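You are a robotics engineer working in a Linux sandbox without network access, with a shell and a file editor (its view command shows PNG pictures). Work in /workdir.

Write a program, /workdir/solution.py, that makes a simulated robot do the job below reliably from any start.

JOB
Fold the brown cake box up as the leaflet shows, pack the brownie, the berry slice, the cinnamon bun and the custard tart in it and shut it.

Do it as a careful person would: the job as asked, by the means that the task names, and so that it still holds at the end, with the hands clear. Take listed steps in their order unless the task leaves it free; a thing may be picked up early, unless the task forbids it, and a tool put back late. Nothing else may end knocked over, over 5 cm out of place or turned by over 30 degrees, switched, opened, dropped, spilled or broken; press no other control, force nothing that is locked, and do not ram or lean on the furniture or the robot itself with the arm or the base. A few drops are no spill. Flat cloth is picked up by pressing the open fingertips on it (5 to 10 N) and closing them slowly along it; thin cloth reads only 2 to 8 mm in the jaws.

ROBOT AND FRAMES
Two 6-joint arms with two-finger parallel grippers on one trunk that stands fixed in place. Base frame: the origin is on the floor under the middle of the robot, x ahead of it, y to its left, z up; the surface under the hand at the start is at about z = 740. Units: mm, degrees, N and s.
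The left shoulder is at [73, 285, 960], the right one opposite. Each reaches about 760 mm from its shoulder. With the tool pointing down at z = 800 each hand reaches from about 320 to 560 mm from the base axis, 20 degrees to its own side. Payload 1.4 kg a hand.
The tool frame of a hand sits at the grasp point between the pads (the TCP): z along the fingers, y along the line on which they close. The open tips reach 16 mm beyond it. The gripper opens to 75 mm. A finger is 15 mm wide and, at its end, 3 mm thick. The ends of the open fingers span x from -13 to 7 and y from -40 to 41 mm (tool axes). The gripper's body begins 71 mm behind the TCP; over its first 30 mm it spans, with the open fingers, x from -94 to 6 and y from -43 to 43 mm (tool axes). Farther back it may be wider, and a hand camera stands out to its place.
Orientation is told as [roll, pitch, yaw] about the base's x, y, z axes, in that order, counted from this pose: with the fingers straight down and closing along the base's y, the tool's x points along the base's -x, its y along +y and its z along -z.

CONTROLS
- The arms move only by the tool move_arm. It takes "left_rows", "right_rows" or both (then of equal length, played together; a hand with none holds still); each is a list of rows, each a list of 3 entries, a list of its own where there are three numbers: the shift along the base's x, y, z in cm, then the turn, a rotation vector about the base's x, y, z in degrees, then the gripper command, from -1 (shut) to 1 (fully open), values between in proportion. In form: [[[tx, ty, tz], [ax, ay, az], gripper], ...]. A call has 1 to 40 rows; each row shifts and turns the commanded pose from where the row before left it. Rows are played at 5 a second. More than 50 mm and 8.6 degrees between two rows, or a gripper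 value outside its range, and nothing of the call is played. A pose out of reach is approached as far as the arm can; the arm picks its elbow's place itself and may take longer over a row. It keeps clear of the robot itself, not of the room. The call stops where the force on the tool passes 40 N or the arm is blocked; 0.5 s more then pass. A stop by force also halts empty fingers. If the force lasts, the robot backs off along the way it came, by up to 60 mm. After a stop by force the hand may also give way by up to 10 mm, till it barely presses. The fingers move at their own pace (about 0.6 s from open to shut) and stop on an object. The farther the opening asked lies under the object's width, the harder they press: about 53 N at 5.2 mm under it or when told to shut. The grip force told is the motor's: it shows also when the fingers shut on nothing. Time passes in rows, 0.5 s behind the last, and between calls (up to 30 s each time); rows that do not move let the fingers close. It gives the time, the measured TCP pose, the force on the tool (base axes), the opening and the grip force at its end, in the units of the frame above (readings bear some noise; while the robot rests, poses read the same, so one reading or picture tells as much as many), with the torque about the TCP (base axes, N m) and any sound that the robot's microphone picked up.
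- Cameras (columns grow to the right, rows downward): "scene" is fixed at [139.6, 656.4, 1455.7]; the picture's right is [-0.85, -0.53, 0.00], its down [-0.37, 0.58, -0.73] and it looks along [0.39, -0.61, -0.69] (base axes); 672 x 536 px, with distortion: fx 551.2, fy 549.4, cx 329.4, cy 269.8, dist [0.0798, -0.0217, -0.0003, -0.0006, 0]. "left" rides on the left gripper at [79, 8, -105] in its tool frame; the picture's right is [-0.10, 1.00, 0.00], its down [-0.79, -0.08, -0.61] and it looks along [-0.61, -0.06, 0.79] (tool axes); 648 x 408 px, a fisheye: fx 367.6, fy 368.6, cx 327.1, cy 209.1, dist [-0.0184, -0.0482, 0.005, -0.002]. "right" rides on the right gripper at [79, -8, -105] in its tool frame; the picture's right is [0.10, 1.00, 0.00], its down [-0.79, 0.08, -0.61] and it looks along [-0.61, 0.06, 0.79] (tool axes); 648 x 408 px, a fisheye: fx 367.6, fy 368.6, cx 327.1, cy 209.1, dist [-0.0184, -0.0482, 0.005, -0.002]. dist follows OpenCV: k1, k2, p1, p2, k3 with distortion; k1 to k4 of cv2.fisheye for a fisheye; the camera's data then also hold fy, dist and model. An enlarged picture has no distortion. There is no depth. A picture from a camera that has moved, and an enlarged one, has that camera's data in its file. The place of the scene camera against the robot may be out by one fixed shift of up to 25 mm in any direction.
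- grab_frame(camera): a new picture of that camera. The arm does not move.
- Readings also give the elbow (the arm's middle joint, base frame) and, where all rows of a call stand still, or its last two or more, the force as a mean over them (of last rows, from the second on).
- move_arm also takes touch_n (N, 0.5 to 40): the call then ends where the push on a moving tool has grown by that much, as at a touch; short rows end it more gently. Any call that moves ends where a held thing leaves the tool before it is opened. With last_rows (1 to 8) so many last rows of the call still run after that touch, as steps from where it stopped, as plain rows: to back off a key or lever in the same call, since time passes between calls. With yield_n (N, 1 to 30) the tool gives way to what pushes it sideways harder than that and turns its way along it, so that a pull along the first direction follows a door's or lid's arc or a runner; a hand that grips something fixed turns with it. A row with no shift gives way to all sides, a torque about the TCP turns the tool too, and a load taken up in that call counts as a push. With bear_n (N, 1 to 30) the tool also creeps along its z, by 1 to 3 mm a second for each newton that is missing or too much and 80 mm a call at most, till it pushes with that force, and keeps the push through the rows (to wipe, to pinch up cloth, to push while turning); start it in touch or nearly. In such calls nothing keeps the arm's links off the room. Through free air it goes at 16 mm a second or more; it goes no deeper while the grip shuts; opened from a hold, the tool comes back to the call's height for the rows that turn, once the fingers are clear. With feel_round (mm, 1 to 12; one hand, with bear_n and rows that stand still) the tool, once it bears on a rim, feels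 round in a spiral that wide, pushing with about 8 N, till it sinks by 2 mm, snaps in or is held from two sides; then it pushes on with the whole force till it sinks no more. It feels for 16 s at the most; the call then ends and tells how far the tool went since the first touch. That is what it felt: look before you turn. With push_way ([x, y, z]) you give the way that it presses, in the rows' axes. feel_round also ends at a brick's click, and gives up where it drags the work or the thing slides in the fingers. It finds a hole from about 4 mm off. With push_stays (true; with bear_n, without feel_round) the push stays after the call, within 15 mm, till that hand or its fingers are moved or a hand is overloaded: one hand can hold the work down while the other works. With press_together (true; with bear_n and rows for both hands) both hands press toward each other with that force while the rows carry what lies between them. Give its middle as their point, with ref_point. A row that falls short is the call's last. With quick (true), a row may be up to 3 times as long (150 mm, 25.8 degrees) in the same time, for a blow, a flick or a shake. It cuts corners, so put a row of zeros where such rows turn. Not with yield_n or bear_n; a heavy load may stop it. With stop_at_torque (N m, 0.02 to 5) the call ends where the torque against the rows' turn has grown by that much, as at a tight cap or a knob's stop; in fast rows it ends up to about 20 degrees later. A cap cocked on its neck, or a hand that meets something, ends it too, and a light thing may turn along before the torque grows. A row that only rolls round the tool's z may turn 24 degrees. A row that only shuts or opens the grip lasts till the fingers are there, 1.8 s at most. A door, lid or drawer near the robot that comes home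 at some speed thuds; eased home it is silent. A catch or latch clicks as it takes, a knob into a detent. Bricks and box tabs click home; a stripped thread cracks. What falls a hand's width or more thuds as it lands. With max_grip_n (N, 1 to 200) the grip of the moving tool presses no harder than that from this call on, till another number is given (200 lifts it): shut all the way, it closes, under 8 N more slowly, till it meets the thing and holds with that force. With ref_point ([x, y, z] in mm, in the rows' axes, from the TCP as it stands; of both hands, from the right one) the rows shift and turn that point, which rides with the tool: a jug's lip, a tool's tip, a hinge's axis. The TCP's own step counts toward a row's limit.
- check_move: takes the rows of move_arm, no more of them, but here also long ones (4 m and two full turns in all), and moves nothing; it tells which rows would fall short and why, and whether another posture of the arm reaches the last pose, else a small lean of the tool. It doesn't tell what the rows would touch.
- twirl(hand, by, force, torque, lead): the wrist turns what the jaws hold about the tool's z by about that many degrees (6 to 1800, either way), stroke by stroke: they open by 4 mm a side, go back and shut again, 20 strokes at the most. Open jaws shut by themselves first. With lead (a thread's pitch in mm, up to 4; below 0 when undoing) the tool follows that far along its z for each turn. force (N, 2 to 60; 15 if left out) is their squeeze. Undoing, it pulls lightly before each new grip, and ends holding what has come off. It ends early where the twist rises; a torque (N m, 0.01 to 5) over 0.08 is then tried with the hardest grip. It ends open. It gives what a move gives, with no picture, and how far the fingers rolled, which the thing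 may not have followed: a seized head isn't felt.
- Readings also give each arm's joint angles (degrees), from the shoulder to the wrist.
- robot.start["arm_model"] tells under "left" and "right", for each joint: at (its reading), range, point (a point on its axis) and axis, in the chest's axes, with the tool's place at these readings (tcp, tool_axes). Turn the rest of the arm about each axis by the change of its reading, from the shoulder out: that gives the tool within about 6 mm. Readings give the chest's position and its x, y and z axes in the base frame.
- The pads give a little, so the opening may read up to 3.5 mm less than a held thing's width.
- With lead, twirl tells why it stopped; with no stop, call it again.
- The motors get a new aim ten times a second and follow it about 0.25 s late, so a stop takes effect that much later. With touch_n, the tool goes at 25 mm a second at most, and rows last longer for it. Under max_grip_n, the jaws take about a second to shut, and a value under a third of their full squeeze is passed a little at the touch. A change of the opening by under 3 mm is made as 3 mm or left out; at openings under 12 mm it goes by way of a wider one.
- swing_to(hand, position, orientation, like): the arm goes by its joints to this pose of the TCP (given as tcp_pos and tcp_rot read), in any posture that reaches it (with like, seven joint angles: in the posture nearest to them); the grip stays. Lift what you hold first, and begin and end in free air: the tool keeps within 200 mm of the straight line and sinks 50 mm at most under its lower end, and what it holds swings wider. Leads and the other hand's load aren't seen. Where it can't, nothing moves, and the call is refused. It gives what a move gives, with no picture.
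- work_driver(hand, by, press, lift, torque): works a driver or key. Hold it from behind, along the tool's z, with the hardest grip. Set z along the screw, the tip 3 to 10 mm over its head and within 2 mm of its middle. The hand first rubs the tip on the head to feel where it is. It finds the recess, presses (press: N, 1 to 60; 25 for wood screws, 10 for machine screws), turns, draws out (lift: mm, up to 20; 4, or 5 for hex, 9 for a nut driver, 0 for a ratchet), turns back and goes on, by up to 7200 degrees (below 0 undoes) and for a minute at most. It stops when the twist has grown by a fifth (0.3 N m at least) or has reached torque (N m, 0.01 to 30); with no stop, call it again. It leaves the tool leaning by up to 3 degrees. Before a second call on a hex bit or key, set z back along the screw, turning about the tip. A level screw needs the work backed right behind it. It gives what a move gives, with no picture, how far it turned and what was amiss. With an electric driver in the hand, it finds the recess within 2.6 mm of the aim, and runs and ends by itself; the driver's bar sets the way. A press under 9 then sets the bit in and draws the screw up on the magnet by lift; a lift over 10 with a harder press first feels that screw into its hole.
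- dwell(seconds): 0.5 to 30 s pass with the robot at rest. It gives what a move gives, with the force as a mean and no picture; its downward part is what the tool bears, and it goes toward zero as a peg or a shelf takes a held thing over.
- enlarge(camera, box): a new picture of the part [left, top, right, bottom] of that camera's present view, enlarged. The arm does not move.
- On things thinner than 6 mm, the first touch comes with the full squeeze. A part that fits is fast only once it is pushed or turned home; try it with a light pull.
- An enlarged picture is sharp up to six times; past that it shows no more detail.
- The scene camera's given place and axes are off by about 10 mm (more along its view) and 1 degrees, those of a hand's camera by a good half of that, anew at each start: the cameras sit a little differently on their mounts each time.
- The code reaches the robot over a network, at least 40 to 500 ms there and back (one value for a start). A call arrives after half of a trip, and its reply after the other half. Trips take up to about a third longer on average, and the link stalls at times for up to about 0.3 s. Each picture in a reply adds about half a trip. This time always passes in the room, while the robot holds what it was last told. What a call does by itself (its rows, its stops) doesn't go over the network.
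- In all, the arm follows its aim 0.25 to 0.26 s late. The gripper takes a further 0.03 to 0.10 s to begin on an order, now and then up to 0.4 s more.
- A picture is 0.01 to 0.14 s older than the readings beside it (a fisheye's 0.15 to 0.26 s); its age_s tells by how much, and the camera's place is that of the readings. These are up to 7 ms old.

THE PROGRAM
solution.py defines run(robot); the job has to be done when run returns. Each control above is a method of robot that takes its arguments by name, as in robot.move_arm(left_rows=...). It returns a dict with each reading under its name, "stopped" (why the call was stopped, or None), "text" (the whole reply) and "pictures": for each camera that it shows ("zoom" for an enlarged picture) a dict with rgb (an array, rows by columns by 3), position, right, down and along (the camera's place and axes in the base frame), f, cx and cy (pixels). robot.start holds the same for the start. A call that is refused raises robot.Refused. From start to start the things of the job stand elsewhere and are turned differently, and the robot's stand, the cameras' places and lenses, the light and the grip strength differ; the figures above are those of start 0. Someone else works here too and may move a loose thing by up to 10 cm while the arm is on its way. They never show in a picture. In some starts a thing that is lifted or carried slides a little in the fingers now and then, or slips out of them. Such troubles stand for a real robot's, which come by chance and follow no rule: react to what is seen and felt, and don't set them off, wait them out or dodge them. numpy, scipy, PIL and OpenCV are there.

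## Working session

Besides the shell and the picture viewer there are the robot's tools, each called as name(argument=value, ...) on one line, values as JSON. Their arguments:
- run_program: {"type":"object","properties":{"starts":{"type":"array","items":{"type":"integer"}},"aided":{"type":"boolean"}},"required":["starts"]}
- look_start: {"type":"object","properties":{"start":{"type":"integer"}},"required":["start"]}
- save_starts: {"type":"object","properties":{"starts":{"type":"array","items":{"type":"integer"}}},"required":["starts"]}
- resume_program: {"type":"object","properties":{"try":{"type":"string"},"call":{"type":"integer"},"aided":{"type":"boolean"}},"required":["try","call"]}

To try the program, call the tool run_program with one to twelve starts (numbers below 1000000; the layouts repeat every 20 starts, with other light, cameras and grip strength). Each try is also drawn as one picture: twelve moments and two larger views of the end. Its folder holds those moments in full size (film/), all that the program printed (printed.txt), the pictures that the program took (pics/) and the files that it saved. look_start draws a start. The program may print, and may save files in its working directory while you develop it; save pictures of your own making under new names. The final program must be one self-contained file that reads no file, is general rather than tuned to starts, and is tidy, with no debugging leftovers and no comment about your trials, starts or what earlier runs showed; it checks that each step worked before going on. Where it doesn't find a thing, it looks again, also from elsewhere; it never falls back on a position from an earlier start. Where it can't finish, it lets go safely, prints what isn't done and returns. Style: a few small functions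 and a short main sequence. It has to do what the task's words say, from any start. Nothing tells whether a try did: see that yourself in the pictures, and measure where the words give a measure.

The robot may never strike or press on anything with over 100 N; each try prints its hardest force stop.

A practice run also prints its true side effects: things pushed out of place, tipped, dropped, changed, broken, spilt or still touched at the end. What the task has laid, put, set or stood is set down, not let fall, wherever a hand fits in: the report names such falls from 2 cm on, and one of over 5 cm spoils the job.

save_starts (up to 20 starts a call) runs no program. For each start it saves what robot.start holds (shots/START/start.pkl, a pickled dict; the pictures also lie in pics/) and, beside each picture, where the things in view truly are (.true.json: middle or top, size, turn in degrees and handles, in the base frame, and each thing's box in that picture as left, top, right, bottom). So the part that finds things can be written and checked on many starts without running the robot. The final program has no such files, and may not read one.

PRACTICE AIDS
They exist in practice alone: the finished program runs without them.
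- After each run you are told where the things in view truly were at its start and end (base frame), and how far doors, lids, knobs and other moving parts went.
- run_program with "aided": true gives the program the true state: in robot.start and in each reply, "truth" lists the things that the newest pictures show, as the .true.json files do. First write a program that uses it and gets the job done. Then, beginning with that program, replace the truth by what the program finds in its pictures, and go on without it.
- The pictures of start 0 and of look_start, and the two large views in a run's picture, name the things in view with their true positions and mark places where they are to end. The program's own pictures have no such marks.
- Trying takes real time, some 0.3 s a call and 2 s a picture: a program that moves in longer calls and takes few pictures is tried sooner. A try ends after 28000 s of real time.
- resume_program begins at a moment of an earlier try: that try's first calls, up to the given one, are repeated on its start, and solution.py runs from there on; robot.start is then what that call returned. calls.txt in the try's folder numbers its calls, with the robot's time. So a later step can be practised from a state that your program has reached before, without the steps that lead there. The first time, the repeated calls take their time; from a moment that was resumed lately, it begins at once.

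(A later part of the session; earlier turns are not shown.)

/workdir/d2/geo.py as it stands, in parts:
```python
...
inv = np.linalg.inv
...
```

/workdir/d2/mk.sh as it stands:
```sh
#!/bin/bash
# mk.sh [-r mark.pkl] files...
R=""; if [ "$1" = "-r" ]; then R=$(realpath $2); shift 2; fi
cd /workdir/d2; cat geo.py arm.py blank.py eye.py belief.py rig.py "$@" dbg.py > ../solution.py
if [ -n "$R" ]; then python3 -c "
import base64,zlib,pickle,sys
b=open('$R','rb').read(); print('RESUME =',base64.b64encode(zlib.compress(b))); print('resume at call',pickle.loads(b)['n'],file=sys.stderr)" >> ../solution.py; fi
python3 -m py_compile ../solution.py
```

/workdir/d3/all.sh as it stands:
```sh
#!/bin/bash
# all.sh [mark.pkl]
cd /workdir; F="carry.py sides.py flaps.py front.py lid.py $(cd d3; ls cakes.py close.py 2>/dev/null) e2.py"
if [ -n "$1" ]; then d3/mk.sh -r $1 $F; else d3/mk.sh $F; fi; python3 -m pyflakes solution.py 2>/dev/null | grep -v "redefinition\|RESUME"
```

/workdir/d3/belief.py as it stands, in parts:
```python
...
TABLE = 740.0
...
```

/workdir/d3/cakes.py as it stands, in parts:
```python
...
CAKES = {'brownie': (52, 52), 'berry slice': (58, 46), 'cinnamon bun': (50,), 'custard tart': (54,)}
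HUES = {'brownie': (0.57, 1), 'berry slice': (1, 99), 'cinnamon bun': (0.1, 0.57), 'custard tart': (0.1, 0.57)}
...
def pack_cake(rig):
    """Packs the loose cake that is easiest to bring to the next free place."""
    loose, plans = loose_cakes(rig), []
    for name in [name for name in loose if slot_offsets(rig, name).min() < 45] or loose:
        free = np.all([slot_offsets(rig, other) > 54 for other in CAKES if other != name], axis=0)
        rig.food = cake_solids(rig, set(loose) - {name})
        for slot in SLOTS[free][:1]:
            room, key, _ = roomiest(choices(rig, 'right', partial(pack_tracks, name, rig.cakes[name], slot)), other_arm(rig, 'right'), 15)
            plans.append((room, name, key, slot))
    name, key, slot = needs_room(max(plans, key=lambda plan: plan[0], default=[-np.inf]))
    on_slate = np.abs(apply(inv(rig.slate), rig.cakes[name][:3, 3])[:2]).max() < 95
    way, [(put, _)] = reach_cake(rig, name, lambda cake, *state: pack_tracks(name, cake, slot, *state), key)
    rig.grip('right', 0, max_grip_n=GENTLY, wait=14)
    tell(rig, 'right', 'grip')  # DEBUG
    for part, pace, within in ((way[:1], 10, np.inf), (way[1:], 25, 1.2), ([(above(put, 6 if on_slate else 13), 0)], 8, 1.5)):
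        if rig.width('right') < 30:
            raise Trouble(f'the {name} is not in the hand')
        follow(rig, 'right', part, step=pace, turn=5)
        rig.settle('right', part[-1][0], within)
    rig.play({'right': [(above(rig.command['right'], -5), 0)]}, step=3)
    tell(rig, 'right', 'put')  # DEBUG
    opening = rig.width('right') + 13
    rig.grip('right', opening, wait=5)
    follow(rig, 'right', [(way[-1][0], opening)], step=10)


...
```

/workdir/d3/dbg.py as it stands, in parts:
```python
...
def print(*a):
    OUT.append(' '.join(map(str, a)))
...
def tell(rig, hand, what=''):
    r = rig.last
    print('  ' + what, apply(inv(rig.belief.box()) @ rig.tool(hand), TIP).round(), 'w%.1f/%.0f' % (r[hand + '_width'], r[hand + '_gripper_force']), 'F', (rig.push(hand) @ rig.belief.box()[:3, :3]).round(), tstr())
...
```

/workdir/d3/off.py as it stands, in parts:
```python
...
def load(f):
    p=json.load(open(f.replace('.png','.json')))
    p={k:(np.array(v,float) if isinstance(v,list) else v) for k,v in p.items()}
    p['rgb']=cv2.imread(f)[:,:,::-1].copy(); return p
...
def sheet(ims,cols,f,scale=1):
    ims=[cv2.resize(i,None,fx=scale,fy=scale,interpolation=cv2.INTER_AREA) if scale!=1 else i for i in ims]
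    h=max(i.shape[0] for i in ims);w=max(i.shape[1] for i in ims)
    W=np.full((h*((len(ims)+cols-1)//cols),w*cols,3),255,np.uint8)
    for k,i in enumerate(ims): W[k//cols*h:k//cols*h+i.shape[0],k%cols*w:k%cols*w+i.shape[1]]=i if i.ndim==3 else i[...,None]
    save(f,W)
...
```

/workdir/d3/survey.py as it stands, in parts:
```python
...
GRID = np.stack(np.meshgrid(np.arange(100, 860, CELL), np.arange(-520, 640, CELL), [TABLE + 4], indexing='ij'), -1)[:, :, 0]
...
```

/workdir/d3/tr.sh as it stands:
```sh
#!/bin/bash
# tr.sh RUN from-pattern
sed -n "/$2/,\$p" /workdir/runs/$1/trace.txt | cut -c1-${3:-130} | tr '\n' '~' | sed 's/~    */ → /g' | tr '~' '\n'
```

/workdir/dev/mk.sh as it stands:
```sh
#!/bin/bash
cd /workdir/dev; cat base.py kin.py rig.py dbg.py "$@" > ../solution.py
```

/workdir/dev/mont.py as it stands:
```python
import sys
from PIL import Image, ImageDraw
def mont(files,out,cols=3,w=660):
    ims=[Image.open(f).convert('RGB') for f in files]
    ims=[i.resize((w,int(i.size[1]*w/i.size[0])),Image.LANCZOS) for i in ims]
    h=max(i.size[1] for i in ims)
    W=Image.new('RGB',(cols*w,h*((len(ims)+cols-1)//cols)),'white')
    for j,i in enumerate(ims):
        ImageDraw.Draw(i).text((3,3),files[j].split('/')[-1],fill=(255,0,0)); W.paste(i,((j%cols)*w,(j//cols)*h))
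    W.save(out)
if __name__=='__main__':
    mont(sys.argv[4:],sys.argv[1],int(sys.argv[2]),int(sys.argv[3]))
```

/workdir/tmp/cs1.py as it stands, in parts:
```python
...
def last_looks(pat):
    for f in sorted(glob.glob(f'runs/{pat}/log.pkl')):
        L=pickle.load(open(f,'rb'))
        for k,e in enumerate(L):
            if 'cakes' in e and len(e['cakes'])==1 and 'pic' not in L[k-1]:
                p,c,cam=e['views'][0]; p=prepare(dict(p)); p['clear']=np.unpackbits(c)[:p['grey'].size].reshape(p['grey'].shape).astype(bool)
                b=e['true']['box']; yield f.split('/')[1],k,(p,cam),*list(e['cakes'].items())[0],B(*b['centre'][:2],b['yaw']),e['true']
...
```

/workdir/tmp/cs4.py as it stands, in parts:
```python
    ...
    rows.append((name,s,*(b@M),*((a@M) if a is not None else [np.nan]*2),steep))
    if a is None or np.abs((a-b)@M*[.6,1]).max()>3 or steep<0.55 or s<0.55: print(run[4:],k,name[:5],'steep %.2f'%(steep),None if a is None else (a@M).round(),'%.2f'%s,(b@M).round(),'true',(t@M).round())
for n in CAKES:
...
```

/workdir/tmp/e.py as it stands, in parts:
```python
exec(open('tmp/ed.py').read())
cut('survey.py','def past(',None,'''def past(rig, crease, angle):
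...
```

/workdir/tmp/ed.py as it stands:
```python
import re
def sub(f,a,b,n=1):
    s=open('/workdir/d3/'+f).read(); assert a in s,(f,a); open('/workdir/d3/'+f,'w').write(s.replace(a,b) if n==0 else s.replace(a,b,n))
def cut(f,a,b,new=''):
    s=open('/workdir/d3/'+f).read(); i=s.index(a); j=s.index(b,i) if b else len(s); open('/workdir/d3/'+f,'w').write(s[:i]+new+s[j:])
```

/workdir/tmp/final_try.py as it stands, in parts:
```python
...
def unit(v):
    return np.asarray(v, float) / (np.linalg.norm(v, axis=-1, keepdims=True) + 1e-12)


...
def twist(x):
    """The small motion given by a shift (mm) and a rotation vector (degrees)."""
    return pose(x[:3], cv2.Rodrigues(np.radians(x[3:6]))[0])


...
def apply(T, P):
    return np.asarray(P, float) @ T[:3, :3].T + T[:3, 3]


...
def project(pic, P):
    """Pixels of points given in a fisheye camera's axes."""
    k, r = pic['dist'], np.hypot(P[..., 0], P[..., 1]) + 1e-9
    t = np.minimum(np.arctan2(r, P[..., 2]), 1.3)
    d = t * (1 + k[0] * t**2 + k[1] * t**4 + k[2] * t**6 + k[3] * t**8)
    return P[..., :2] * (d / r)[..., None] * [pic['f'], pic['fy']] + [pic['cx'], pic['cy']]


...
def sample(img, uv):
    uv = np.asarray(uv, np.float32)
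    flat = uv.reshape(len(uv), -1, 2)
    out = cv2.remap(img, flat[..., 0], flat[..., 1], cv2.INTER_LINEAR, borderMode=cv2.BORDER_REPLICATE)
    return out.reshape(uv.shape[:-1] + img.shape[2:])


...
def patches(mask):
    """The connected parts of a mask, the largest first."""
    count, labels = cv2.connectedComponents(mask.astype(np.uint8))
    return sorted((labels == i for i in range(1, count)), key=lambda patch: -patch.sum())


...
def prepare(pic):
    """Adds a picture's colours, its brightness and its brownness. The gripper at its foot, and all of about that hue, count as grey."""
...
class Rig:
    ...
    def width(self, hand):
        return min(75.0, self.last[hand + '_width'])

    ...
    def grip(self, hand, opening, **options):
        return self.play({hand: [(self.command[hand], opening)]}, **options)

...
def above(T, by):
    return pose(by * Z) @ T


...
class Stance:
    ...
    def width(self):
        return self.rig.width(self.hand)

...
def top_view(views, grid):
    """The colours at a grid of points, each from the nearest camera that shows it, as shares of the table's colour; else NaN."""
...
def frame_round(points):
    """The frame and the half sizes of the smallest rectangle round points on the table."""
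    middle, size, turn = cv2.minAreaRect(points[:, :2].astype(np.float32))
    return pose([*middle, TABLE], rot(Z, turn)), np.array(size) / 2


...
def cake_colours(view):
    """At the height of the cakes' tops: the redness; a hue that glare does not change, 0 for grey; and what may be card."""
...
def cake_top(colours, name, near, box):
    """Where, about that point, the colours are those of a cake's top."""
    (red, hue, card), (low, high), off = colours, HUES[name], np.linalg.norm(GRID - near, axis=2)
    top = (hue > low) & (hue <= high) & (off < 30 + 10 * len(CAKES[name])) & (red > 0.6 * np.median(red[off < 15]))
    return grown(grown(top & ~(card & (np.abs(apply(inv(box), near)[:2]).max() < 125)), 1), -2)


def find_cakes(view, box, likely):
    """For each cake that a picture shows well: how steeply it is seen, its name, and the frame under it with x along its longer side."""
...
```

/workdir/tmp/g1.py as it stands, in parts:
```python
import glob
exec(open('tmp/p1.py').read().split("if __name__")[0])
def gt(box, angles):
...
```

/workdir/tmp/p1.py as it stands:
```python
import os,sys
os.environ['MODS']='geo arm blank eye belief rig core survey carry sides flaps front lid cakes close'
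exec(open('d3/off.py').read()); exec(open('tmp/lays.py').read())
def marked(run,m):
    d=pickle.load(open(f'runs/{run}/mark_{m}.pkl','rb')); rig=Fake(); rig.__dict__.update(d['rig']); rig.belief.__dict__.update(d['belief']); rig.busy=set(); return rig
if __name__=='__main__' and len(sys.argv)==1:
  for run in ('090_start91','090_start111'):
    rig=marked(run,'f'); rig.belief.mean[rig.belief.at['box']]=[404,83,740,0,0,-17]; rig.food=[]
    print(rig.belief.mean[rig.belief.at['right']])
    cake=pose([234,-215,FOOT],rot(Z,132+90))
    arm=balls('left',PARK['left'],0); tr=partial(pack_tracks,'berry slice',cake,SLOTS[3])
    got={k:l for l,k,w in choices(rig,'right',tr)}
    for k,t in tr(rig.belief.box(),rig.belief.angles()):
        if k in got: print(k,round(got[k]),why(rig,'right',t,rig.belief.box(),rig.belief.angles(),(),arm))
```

```bash
cd /workdir && cat > tmp/q5.py <<'EOF'
import pickle,sys,glob,numpy as np
# each carry: height offset tcp-cake, width, force
for f in sorted(glob.glob('runs/%s/log.pkl'%sys.argv[1])):
    L=[e for e in pickle.load(open(f,'rb')) if e.get('cmd')]; cur=[]
    for e in L:
        r=e['r']; p=np.array(r['right_tcp_pos'])
        t=[t for t in r.get('truth') or [] if t['name'] in ('brownie','berry slice','cinnamon bun','custard tart') and np.linalg.norm(np.array(t['centre'])-p)<35]
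        if t and 25<r['right_width']<56 and (r['right_gripper_force']>0.25): cur.append((t[0]['name'][:3],p[2]-t[0]['centre'][2],t[0]['centre'][2],r['right_width'],r['right_gripper_force'],r['clock']))
        elif cur:
            w=[c[3] for c in cur]
            if len(sys.argv)>2 or np.ptp(w)>0.7 or max(c[4] for c in cur)>5: print(f[5:17],cur[0][0],'%d'%cur[0][5],*['%d,%d %.1f/%.1f |'%(c[1],c[2]-740,*c[3:5]) for c in cur])
            cur=[]
EOF
python3 tmp/q5.py '09[012]_*'; echo; python3 tmp/q5.py '092_start1[2]*' all; grep -n "1078.5\|1081.1\|1082.6" runs/092_start120/calls.txt | cut -c1-300
```

```text
090_start110 cin 1287 14,22 47.6/1.8 | 16,72 47.6/2.4 | 19,74 47.6/2.0 | 19,75 47.6/1.8 | 17,16 47.8/2.2 | 15,17 42.9/6.7 |
090_start111 cin 1205 9,22 47.5/1.9 | 9,77 47.5/2.2 | 16,77 47.5/1.4 | 16,75 47.5/1.5 | 15,17 47.5/1.7 | 15,16 43.3/4.1 | 14,17 43.3/4.2 | 15,16 43.3/4.7 |
090_start116 cin 1160 7,22 47.5/2.4 | 9,76 47.5/2.3 | 10,75 47.5/1.6 | 9,75 47.5/1.9 | 9,16 47.5/1.4 | 6,17 46.9/2.0 | 6,17 43.8/4.5 | 6,17 43.8/4.9 | 6,17 43.8/4.8 |
090_start66/ cus 1166 15,19 47.0/2.2 | 16,72 47.0/1.4 | 21,71 42.8/4.3 | 22,68 42.8/5.2 | 21,71 42.8/4.7 | 23,65 42.8/5.0 | 22,68 42.8/4.9 | 19,15 43.0/5.3 | 18,14 42.8/5.3 |
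090_start76/ cus 995 10,19 47.6/2.0 | 10,72 47.6/2.3 | 12,72 47.6/2.4 | 12,73 47.6/2.1 | 12,72 47.6/2.3 | 11,14 47.6/1.8 | 10,14 43.2/5.2 |
090_start76/ ber 1036 10,19 50.8/2.2 | 11,72 50.8/2.5 | 18,67 50.8/1.7 | 19,66 50.8/1.7 | 15,14 51.1/3.6 | 7,14 45.8/6.7 | 8,14 45.8/6.8 | 9,14 45.8/7.0 | 9,16 45.8/7.2 |
090_start76/ bro 1077 13,19 46.2/1.6 | 19,67 42.6/4.7 | 18,66 42.6/4.8 | 13,14 42.8/4.8 | 9,14 41.4/6.1 | 9,14 41.4/6.7 | 10,14 41.4/6.4 |
091_start120 cus 1111 12,19 46.4/2.6 | 12,74 46.4/2.6 | 18,74 46.4/2.7 | 19,72 46.4/2.2 | 17,14 46.4/1.7 | 14,14 45.2/10.0 | 13,14 42.9/16.2 | 13,14 36.9/1.4 | 13,14 35.7/6.2 |
091_start120 bro 1180 13,19 46.4/1.8 | 13,72 46.4/1.5 | 19,67 44.5/3.0 | 20,66 44.5/3.1 | 20,69 44.5/3.4 | 19,69 44.5/2.6 | 13,14 44.5/3.5 | 11,14 44.5/3.2 | 11,14 44.5/3.1 | 11,14 44.5/2.5 | 11,15 44.5/3.1 |
091_start123 ber 1101 10,19 52.0/2.7 | 11,73 52.0/1.8 | 16,75 52.0/1.9 | 17,72 52.0/2.0 | 17,14 52.0/1.8 | 16,14 48.4/5.1 | 16,14 48.6/5.4 | 15,14 48.4/4.3 | 14,14 48.6/5.2 |
091_start124 bro 1152 8,19 47.4/3.0 | 10,72 47.4/2.2 | 11,74 47.4/2.8 | 11,73 47.4/3.2 | 10,16 47.4/2.2 | 9,14 47.2/2.3 | 8,14 41.0/8.5 |
091_start124 ber 1211 9,19 39.0/4.0 | 10,72 39.0/5.1 | 9,73 39.0/4.4 | 9,74 39.0/3.9 | 8,16 39.0/4.1 | 9,14 39.2/4.5 |
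091_start125 cin 1145 8,21 42.6/5.7 | 8,76 42.6/4.8 | 10,80 42.8/5.6 | 10,79 42.6/5.1 | 10,19 42.8/4.4 | 11,16 42.8/5.7 |
091_start128 cin 1178 10,21 47.6/2.0 | 9,71 47.6/2.6 | 9,73 47.6/2.0 | 10,74 47.6/2.5 | 8,16 47.6/1.6 | 5,16 40.6/1.8 | 4,17 38.5/6.6 |
092_start120 cin 1069 10,22 46.7/2.4 | 11,76 46.7/2.6 | 15,74 46.7/2.5 | 15,77 46.7/2.4 | 16,73 46.4/2.6 | 16,75 46.7/1.6 | 16,74 46.4/2.6 | 17,17 42.2/0.4 | 15,17 37.2/8.9 |
092_start134 cin 1128 9,22 44.8/5.2 | 11,71 44.8/5.0 | 11,75 44.8/4.7 | 10,77 44.8/5.1 | 11,75 44.8/4.9 | 10,21 44.8/4.5 | 10,17 44.8/5.5 |
092_start137 cus 1208 9,19 44.8/5.0 | 9,72 44.8/4.2 | 15,69 44.8/4.6 | 14,19 44.8/4.8 | 14,16 44.8/4.5 | 13,14 45.0/5.3 |

092_start120 cin 1069 10,22 46.7/2.4 | 11,76 46.7/2.6 | 15,74 46.7/2.5 | 15,77 46.7/2.4 | 16,73 46.4/2.6 | 16,75 46.7/1.6 | 16,74 46.4/2.6 | 17,17 42.2/0.4 | 15,17 37.2/8.9 |
092_start120 cus 1111 13,19 43.3/3.7 |
092_start120 cus 1173 11,19 44.1/3.0 | 12,74 44.1/2.7 | 16,74 44.1/3.6 | 17,72 44.1/3.3 | 17,18 44.1/3.7 | 17,15 44.1/3.1 | 17,15 44.1/3.2 | 16,14 44.1/3.5 |
092_start120 ber 1253 13,19 49.0/3.0 | 14,70 49.0/3.4 | 17,71 49.0/3.1 | 17,70 49.0/3.5 | 17,69 49.0/3.7 | 17,70 49.0/3.8 | 18,66 49.0/3.2 | 17,14 49.0/4.0 | 17,14 49.0/3.4 | 18,14 49.0/3.7 | 15,14 49.0/3.7 |
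092_start120 bro 1415 12,19 44.5/2.8 | 13,74 44.5/3.2 | 15,73 44.5/3.6 | 15,73 44.5/3.2 | 15,19 44.5/3.5 | 16,15 44.5/3.3 | 15,16 44.5/3.1 | 16,15 44.5/2.9 | 15,14 44.5/3.0 |
092_start122 cus 969 9,19 46.9/1.8 | 10,68 46.9/2.7 | 10,73 46.9/2.4 | 11,72 46.9/2.1 | 11,19 46.9/2.3 | 11,15 46.9/2.6 |
092_start122 ber 1006 7,19 52.4/1.8 | 8,71 52.4/1.6 | 9,73 52.4/2.4 | 10,74 52.4/2.5 | 9,22 52.4/1.9 | 9,20 52.4/1.6 | 10,20 52.4/2.0 | 9,16 52.4/1.5 |
092_start122 bro 1046 5,19 46.4/2.0 | 6,69 46.4/1.9 | 6,75 46.4/2.2 | 6,74 46.6/2.4 | 6,19 46.6/1.5 | 6,22 46.4/2.3 | 5,21 46.4/1.9 | 6,16 46.4/1.8 |
092_start122 cin 1089 2,22 46.6/2.8 | 4,69 46.6/2.8 | 5,71 46.6/2.0 | 4,76 46.6/2.8 | 5,78 46.6/3.0 | 4,77 46.6/2.6 | 3,22 46.6/3.4 | 3,22 46.6/3.1 | 3,24 46.6/3.1 | 3,23 46.6/2.6 | 3,18 46.6/2.1 |
092_start128 cin 1132 7,22 46.5/2.5 | 8,76 46.5/3.0 | 12,74 46.5/2.9 | 12,75 46.5/3.1 | 12,74 46.5/2.2 | 12,20 46.5/2.7 | 12,18 46.5/2.8 | 10,16 46.2/2.5 |
092_start128 bro 1174 9,19 45.1/4.2 | 10,72 45.1/3.2 | 13,74 45.1/3.5 | 13,73 45.1/3.8 | 13,18 45.1/3.4 | 13,14 45.1/3.7 |
092_start128 cus 1208 13,19 47.6/2.5 | 14,71 47.6/2.4 | 13,71 47.6/2.9 | 13,71 47.6/2.5 | 13,16 47.6/2.8 | 11,14 47.6/2.1 |
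092_start128 ber 1255 15,19 40.2/3.1 | 19,64 40.2/3.1 | 15,66 40.2/3.3 | 16,69 40.2/2.7 | 14,14 40.2/3.3 | 14,14 40.2/3.1 | 14,14 40.2/3.0 | 13,14 40.2/2.8 |
494:494 1078.5 s move_arm
495:495 1081.1 s move_arm
496:496 1082.6 s move_arm
```

```bash
cd /workdir && python3 dev/mont.py tmp/m.png 3 480 runs/092_start120/c{505,523,526,532,535,538,541,544,552}.jpg
```

```text
(no output)
```

View /workdir/tmp/m.png

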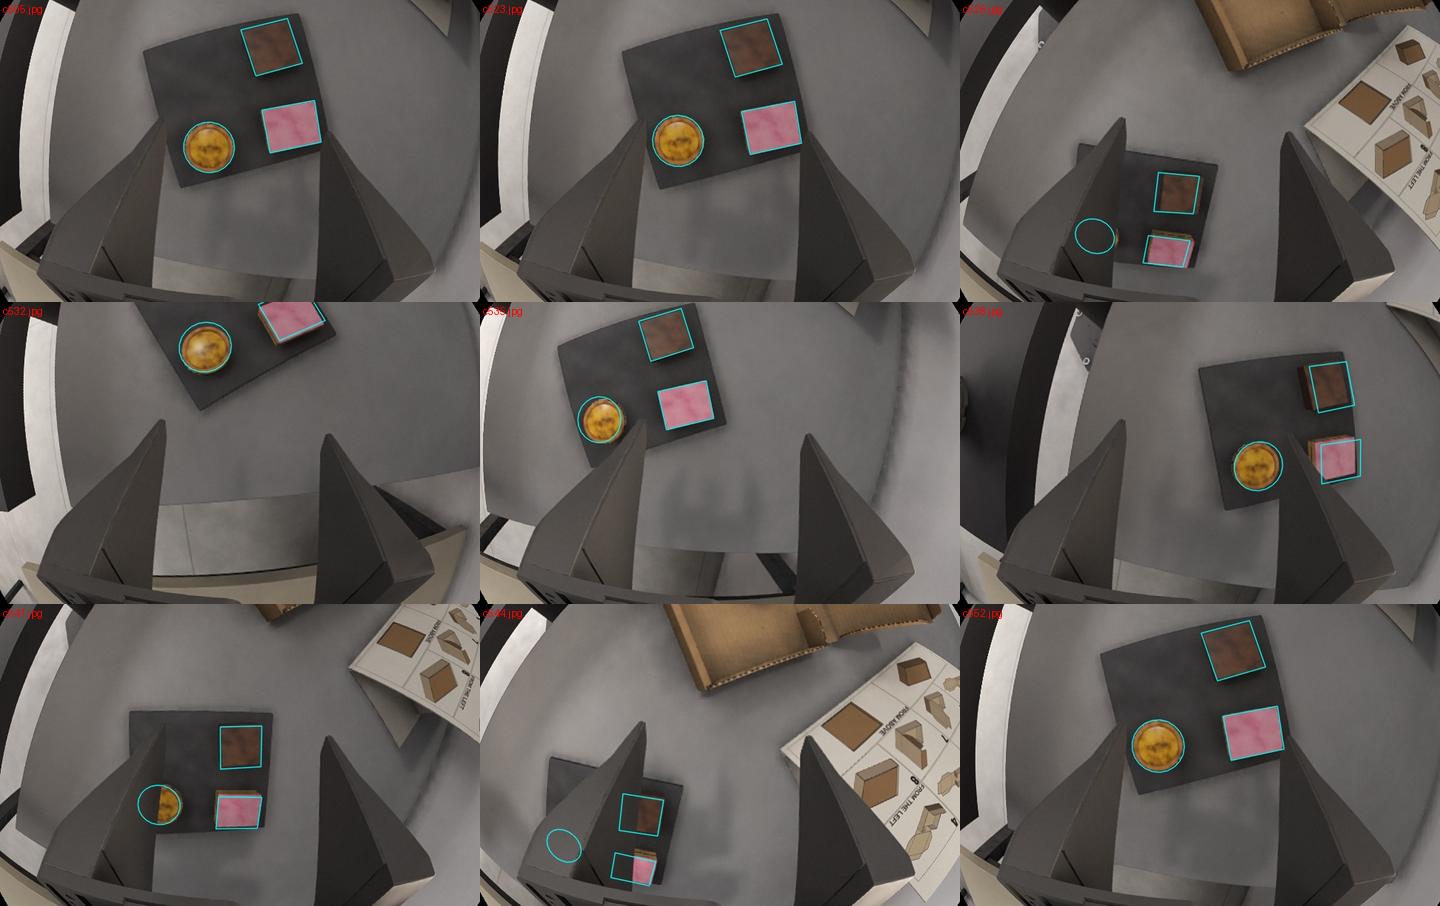

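```bash
cd /workdir && cat > tmp/fc1.py <<'EOF'
import glob
exec(open('tmp/p1.py').read().split("if __name__")[0])
def overlooks(pat):
    for f in sorted(glob.glob(f'runs/{pat}/log.pkl')):
        L=pickle.load(open(f,'rb'))
        for k,e in enumerate(L):
            if 'cakes' in e and 'pic' in L[k-1]:
                p,c,cam=e['views'][0]; p=prepare(dict(p)); p['clear']=np.unpackbits(c)[:p['grey'].size].reshape(p['grey'].shape).astype(bool)
                yield f.split('/')[1],k,(p,cam),twist(L[k-1]['mean'][:6]),e['true']
if __name__=='__main__':
  ims=[]
  for run,k,view,box,true in overlooks('092_start120'):
    c=np.array(true['cinnamon bun']['centre']); 
    if c[1]<100: continue
    red,hue,card=col=cake_colours(view)
    i,j=np.unravel_index(np.linalg.norm(GRID-c,axis=2).argmin(),GRID.shape[:2]); s=np.s_[i-18:i+19,j-18:j+19]
    if not np.isfinite(red[i,j]): continue
    found={n for _,n,f in find_cakes(view,box,np.ones(red.shape,bool))}
    raw=sample(view[0]['colour'],project(view[0],apply(inv(view[1]),GRID[s]+24*Z)))
    top=cake_top(col,'cinnamon bun',GRID[i,j],box)
    a=cv2.resize(np.clip(raw*1.5,0,255).astype(np.uint8),None,fx=4,fy=4,interpolation=0)
    b=cv2.resize(np.dstack([top[s]*255,((hue>.1)&(hue<.37)&~card)[s]*200,card[s]*150]).astype(np.uint8),None,fx=4,fy=4,interpolation=0)
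    im=np.hstack([a,b]); cv2.putText(im,'%d %s'%(k,'cinnamon bun' in found),(2,12),0,0.45,(0,255,255)); ims.append(im)
    tv=top_view([view],GRID+24*Z); print(k,'cinnamon bun' in found,found,'hue',np.percentile(hue[i-6:i+7,j-6:j+7],[10,50,90]),'b/r',np.percentile((tv[...,2]/tv[...,0])[i-6:i+7,j-6:j+7],[10,50,90]),'steep %.2f'%unit(view[1][:3,3]-c)[2]) if len(ims)<9 else 0
  sheet(ims[:16],4,'tmp/m.png')
EOF
python3 tmp/fc1.py
```

```text
502 True {'cinnamon bun'} hue [0.45 0.5  0.55] b/r [0.36 0.41 0.63] steep 0.93
520 False set() hue [0.45 0.51 0.55] b/r [0.36 0.41 0.63] steep 0.94
529 False set() hue [0.45 0.51 0.55] b/r [0.36 0.41 0.63] steep 0.90
549 True {'cinnamon bun'} hue [0.44 0.51 0.55] b/r [0.36 0.41 0.64] steep 0.94
574 False {'custard tart'} hue [0.45 0.51 0.55] b/r [0.37 0.41 0.63] steep 0.94
583 False {'custard tart'} hue [0.45 0.5  0.54] b/r [0.36 0.41 0.63] steep 0.91
603 True {'cinnamon bun', 'custard tart'} hue [0.44 0.51 0.55] b/r [0.37 0.41 0.63] steep 0.94
627 False {'custard tart', 'berry slice'} hue [0.44 0.51 0.55] b/r [0.37 0.41 0.63] steep 0.93
```

View /workdir/tmp/m.png

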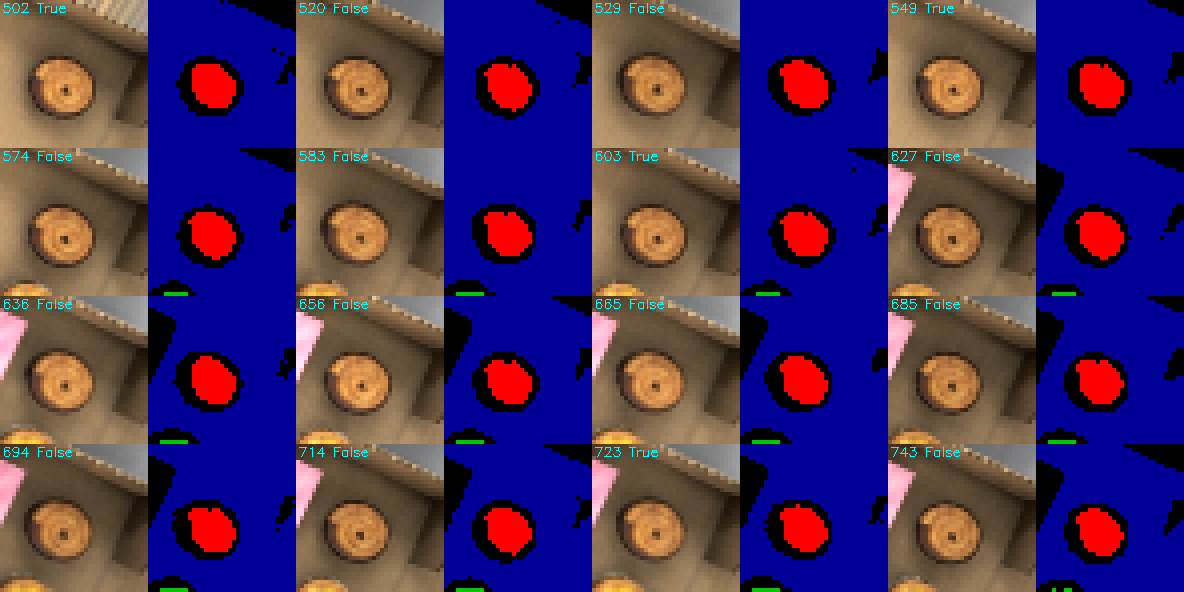

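```bash
cd /workdir && cat > tmp/fc2.py <<'EOF'
exec(open('tmp/fc1.py').read().split("\nif __name__")[0])
S={n:[] for n in CAKES}
for run,k,view,box,true in overlooks('09[12]_*'):
    if run=='092_start120': continue
    red,hue,card=col=cake_colours(view); found={n:f for _,n,f in find_cakes(view,box,np.ones(red.shape,bool))}
    for n in CAKES:
        if n not in true: continue
        c=np.array(true[n]['centre']); c[2]=TABLE+4
        if n in found and np.linalg.norm((found[n][:3,3]-c)[:2])<30:
            c=found[n][:3,3].copy(); c[2]=TABLE+4
            f,half=frame_round(GRID[patches(cake_top(col,n,c,box))[0]]); lo,hi=HUES[n]
            share=cv2.blur(((hue>lo)&(hue<=hi)&~card).astype(float),(13,13))[np.linalg.norm(GRID-c,axis=2)<10].max()
            S[n].append([*(np.sort(2*half+9)-sorted(CAKES[n])),share])
        elif np.isfinite(red[np.linalg.norm(GRID-c,axis=2)<45]).all() and unit(view[1][:3,3]-c)[2]>0.75: print('miss',run,k,n,end='; ')
for n in S: a=np.array(S[n]); print('\n',n,len(a),'min',a.min(0),'med',np.median(a,0),'max',a.max(0),end='')
EOF
python3 tmp/fc2.py; cat d3/mk.sh; cp d3/cakes.py tmp/cakes_before_exp.py; python3 - <<'EOF'
exec(open('tmp/ed.py').read())
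sub('cakes.py',"""    for part, pace, within in ((way[:1], 10, np.inf), (way[1:], 25, 1.2), ([(above(put, 6 if on_slate else 13), 0)], 8, 1.5)):
""","""    held = rig.width('right') - 0.3
    rig.grip('right', held, wait=6); tell(rig, 'right', 'hold')  # DEBUG
    for part, pace, within in ((way[:1], 10, np.inf), (way[1:], 25, 1.2), ([(above(put, 0 if on_slate else 13), 0)], 8, 1.5)):
        part = [(T, held) for T, _ in part]
""")
sub('cakes.py',"-5), 0)]}, step=3)","-5), held)]}, step=3)")
EOF
d3/all.sh runs/092_start120/mark_f.pkl
```

```text
miss 091_start120 551 custard tart; 
 brownie 131 min [-1.41 -0.07  0.99] med [0.73 2.79 1.  ] max [5.07 8.   1.  ]
 berry slice 131 min [-0.78 -0.7   0.98] med [1.91 2.23 1.  ] max [6.64 6.22 1.  ]
 cinnamon bun 128 min [-11.3 -11.3   0.8] med [-9.18 -4.94  0.91] max [-6.12 -2.    0.95]
 custard tart 125 min [-11.06  -6.82   0.82] med [-4.69 -2.57  0.98] max [-2.57  1.8   1.  ]#!/bin/bash
# mk.sh [-r mark.pkl] files...
R=""; if [ "$1" = "-r" ]; then R=$(realpath $2); shift 2; fi
cd /workdir/d3; cat geo.py arm.py blank.py eye.py belief.py rig.py core.py survey.py "$@" dbg.py > ../solution.py
if [ -n "$R" ]; then python3 -c "
import base64,zlib,pickle,sys
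b=open('$R','rb').read(); print('RESUME =',base64.b64encode(zlib.compress(b))); print('resume at call',pickle.loads(b)['n'],file=sys.stderr)" >> ../solution.py; fi
python3 -m py_compile ../solution.pyresume at call 472
```

resume_program(try="092_start120", call=472, aided=true)

```text
start 120: the program ran to its end; ended at 1352 s after 152 calls; force stops 0; side effects: none; picture: runs/093_start120/film.png
truly, at the start (base frame, mm): brown cake box middle [326.0, 50.0, 741.0], turned -36.0 degrees; brownie middle [448.0, -179.0, 759.0], turned -60.0 degrees; brown cake box inside top [327.0, 51.0, 743.0], turned -36.0 degrees; berry slice middle [490.0, -258.0, 759.0], turned -66.0 degrees; cinnamon bun middle [365.0, -223.0, 761.0], turned -43.0 degrees; custard tart middle [407.0, -300.0, 759.0], turned -63.0 degrees; serving slate middle [428.0, -240.0, 744.0], turned -63.0 degrees; brown cake box left side middle [235.0, 115.0, 741.0], turned to 0.0 degrees (shut 90.0, open 0.0); brown cake box front wall middle [258.0, -46.0, 741.0], turned to -0.0 degrees (shut 90.0, open 0.0); brown cake box left front ear middle [167.0, 20.0, 741.0], turned to -0.0 degrees (shut 90.0, open 0.0); brown cake box wall top middle [241.0, -69.0, 741.0], turned to -0.0 degrees (shut 90.0, open 0.0); brown cake box inner wall middle [224.0, -92.0, 741.0], turned to 0.0 degrees (shut 90.0, open 0.0); brown cake box right side middle [417.0, -16.0, 741.0], turned to 0.0 degrees (shut 90.0, open 0.0); brown cake box back wall middle [395.0, 145.0, 741.0], turned to -0.0 degrees (shut 90.0, open 0.0); brown cake box left back ear middle [304.0, 210.0, 741.0], turned to 0.0 degrees (shut 90.0, open 0.0); brown cake box right front ear middle [349.0, -111.0, 741.0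], turned to -0.0 degrees (shut 90.0, open 0.0)
truly, at the end (base frame, mm): brown cake box left back ear middle [352.0, 215.0, 767.0], turned to 89.5 degrees (shut 90.0, open 0.0); brown cake box left lid wing middle [295.0, 150.0, 769.0], turned to 96.2 degrees (shut 90.0, open 0.0); brown cake box left side middle [287.0, 149.0, 767.0], turned to 89.6 degrees (shut 90.0, open 0.0); brown cake box back wall middle [406.0, 193.0, 767.0], turned to 87.7 degrees (shut 90.0, open 0.0); brown cake box lid middle [368.0, 116.0, 789.0], turned to 94.5 degrees (shut 90.0, open 0.0); brown cake box wall top middle [326.0, 31.0, 793.0], turned to 82.8 degrees (shut 90.0, open 0.0); brown cake box inner wall middle [327.0, 34.0, 768.0], turned to 96.3 degrees (shut 90.0, open 0.0); brown cake box front wall middle [324.0, 28.0, 767.0], turned to 89.5 degrees (shut 90.0, open 0.0); brown cake box right side middle [443.0, 72.0, 767.0], turned to 89.6 degrees (shut 90.0, open 0.0); serving slate middle [428.0, -240.0, 744.0], turned -63.0 degrees
truly, parts that move: brown cake box left side turns from 90 (shut) to 0 (open) degrees: 0 at the start, 0 to 128.9 on the way, 89.6 at the end; brown cake box front wall turns from 90 (shut) to 0 (open) degrees: -0 at the start, -0 to 90.7 on the way, 89.5 at the end; brown cake box left front ear turns from 90 (shut) to 0 (open) degrees: -0 at the start, -0 to 164.3 on the way, 89.6 at the end; brown cake box wall top turns from 90 (shut) to 0 (open) degrees: -0 at the start, -0 to 98.2 on the way, 82.8 at the end; brown cake box inner wall turns from 90 (shut) to 0 (open) degrees: 0 at the start, 0 to 109.8 on the way, 96.3 at the end; brown cake box right side turns from 90 (shut) to 0 (open) degrees: 0 at the start, 0 to 148.9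 on the way, 89.6 at the end; brown cake box back wall turns from 90 (shut) to 0 (open) degrees: -0 at the start, -2 to 90.5 on the way, 87.7 at the end; brown cake box left back ear turns from 90 (shut) to 0 (open) degrees: 0 at the start, 0 to 164.1 on the way, 89.5 at the end
f 1036s g 1271s h 1352s | 0 retries
```

```bash
cd /workdir && R=$(ls runs | tail -1); echo $R; d3/tr.sh $R "mark f" 150 | head -30; python3 tmp/q5.py $R all
```

```text
093_start120
== mark f call 472 1036s T[377 178 741 -16.0 inner=97 front=90 rim=83 ear--=90 ear+-=90 side-=90 side+=89 wing-=97 ear-+=86 ear++=90 back=33 lid=48 tu
  place room 14 [370.  80. -25.]
  ! 1045 ["right hand out of reach: row 8 (row 8: the arm would meet the robot's body; short by 8.0 mm and 0.0 degrees)"]
  room 21 (25, 300, 0)
  cinnamon bun off [-0.8 -3.3] (25, 300, 0)
  grip [ 141. -294.   19.] w46.7/3 F [ 0.  0. -0.] T[364 107 741 -25.0 back=14 lid=45]
  hold [ 141. -294.   19.] w46.7/2 F [1. 1. 1.] T[364 107 741 -25.0 ]
  put [-34.  41.   9.] w46.4/2 F [-0.  2. -2.] T[364 107 741 -25.0 ]
  room 30 (25, 0, 0)
  custard tart off [-2.7 -4.8] (25, 0, 0)
  grip [ 215. -352.   19.] w45.6/3 F [-1.  0.  0.] T[364 107 741 -25.0 ]
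  hold [ 215. -352.   19.] w45.6/2 F [0. 0. 1.] T[364 107 741 -25.0 ]
  put [35. 38.  9.] w45.6/0 F [ 1.  2. -1.] T[364 107 741 -25.0 ]
  custard tart off [-1.8 -4.9] (25, 0, 0)
  grip [ 200. -348.   19.] w44.1/3 F [ 0. -1. -1.] T[364 107 741 -25.0 ]
  hold [ 200. -348.   19.] w44.1/4 F [-0. -0. -0.] T[364 107 741 -25.0 ]
  put [35. 37. 11.] w44.1/4 F [-1. -1. -4.] T[364 107 741 -25.0 ]
  room 27 (25, 90, 0)
  berry slice off [-5.6 -2.9] (25, 90, 0)
  grip [ 267. -275.   20.] w49.0/4 F [-0.  0. -2.] T[364 107 741 -25.0 ]
  hold [ 267. -275.   20.] w49.0/3 F [-0. -0. -2.] T[364 107 741 -25.0 ]
  put [-35. -28.  10.] w49.4/4 F [-1. -1. -4.] T[364 107 741 -25.0 ]
  room 54 (25, 0, 0)
  brownie off [3.6 0.2] (25, 0, 0)
  grip [ 198. -223.   19.] w41.8/5 F [ 1.  0. -1.] T[364 107 741 -25.0 ]
  hold [ 198. -223.   19.] w41.8/6 F [ 0. -0.  0.] T[364 107 741 -25.0 ]
  put [ 35. -26.  10.] w41.8/6 F [ 1.  2. -6.] T[364 107 741 -25.0 ] → true: bro [ 40 -28  13] 0 ber [-32 -34  13] -90 cin [-33  34  15] -30 cus [38 37 13] -12 → seen: [35. 35.] [-34.  34.] [ 38. -29.] [-32. -34.]
== mark g call 593 1271s T[364 107 741 -25.0 ]
  room 13 (0, 1, 35) (0, 1, 20) → | L84,31 1 R1,31 -1: 41/53/60 | L-3,39 -6 R3,29 -4: 90/57/60 | L-3,40 -5 R4,29 -2: 90/75/60 | L5,42 0 R3,30 -2: 86/77/60 → front=89/90 rim=84/83 inner=102/96 back=86/86 lid=77/77 tuck=60/60 side-=88/89 ear--=88/90 ear-+=85/89 wing-=97/97 side+=89/89 ear+-=90/90 ear++= → | L2,42 -2 R-14,88 -5: 86/79/82 | L6,41 -5 R-21,83 -5: 86/79/94 | L5,42 -6 R-21,68 -5: 87/83/108 | L3,42 -5 R-16,62 -4: 87/85/102 | L4,43 -1 R9,64 → inner=102/96 lid=95/94 tuck=72/85 ear-+=85/90 
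== mark h call 624 1352s T[365 110 741 -26.0 ear-+=90 back=88 lid=94 tuck=85]
093_start120 cin 1069 9,22 46.7/2.6 | 9,22 46.7/2.2 | 9,77 46.7/2.6 | 15,75 46.7/2.6 | 16,76 46.7/2.6 | 17,71 46.7/2.1 | 17,72 46.7/2.2 | 15,17 46.4/2.1 | 13,16 46.4/1.8 | 8,16 46.4/1.7 |
093_start120 cus 1113 12,19 45.6/3.0 | 12,19 45.6/2.5 |
093_start120 cus 1158 12,19 44.1/3.4 | 12,19 44.1/3.9 | 13,73 44.1/3.5 | 17,74 44.1/3.6 | 17,14 44.1/3.2 | 13,14 44.1/3.8 | 13,14 44.1/4.3 | 14,14 44.1/4.3 | 13,14 44.1/4.2 | 13,14 44.1/4.1 | 12,14 44.1/3.6 |
093_start120 ber 1203 16,19 49.0/4.2 | 16,19 49.0/2.8 | 16,70 49.0/3.4 | 20,68 49.0/3.6 | 19,70 49.0/3.4 | 16,14 49.4/4.0 | 14,14 49.4/3.3 | 13,14 49.4/3.3 | 13,14 49.4/3.1 | 13,14 49.4/4.0 | 10,14 49.4/3.6 |
093_start120 bro 1249 13,19 41.8/4.9 | 13,19 41.8/5.5 | 13,72 41.8/5.0 | 16,74 41.8/5.4 | 17,72 41.8/4.7 | 15,14 41.8/5.3 | 15,14 41.8/5.4 | 13,14 41.8/5.6 | 9,14 41.8/5.6 |
```

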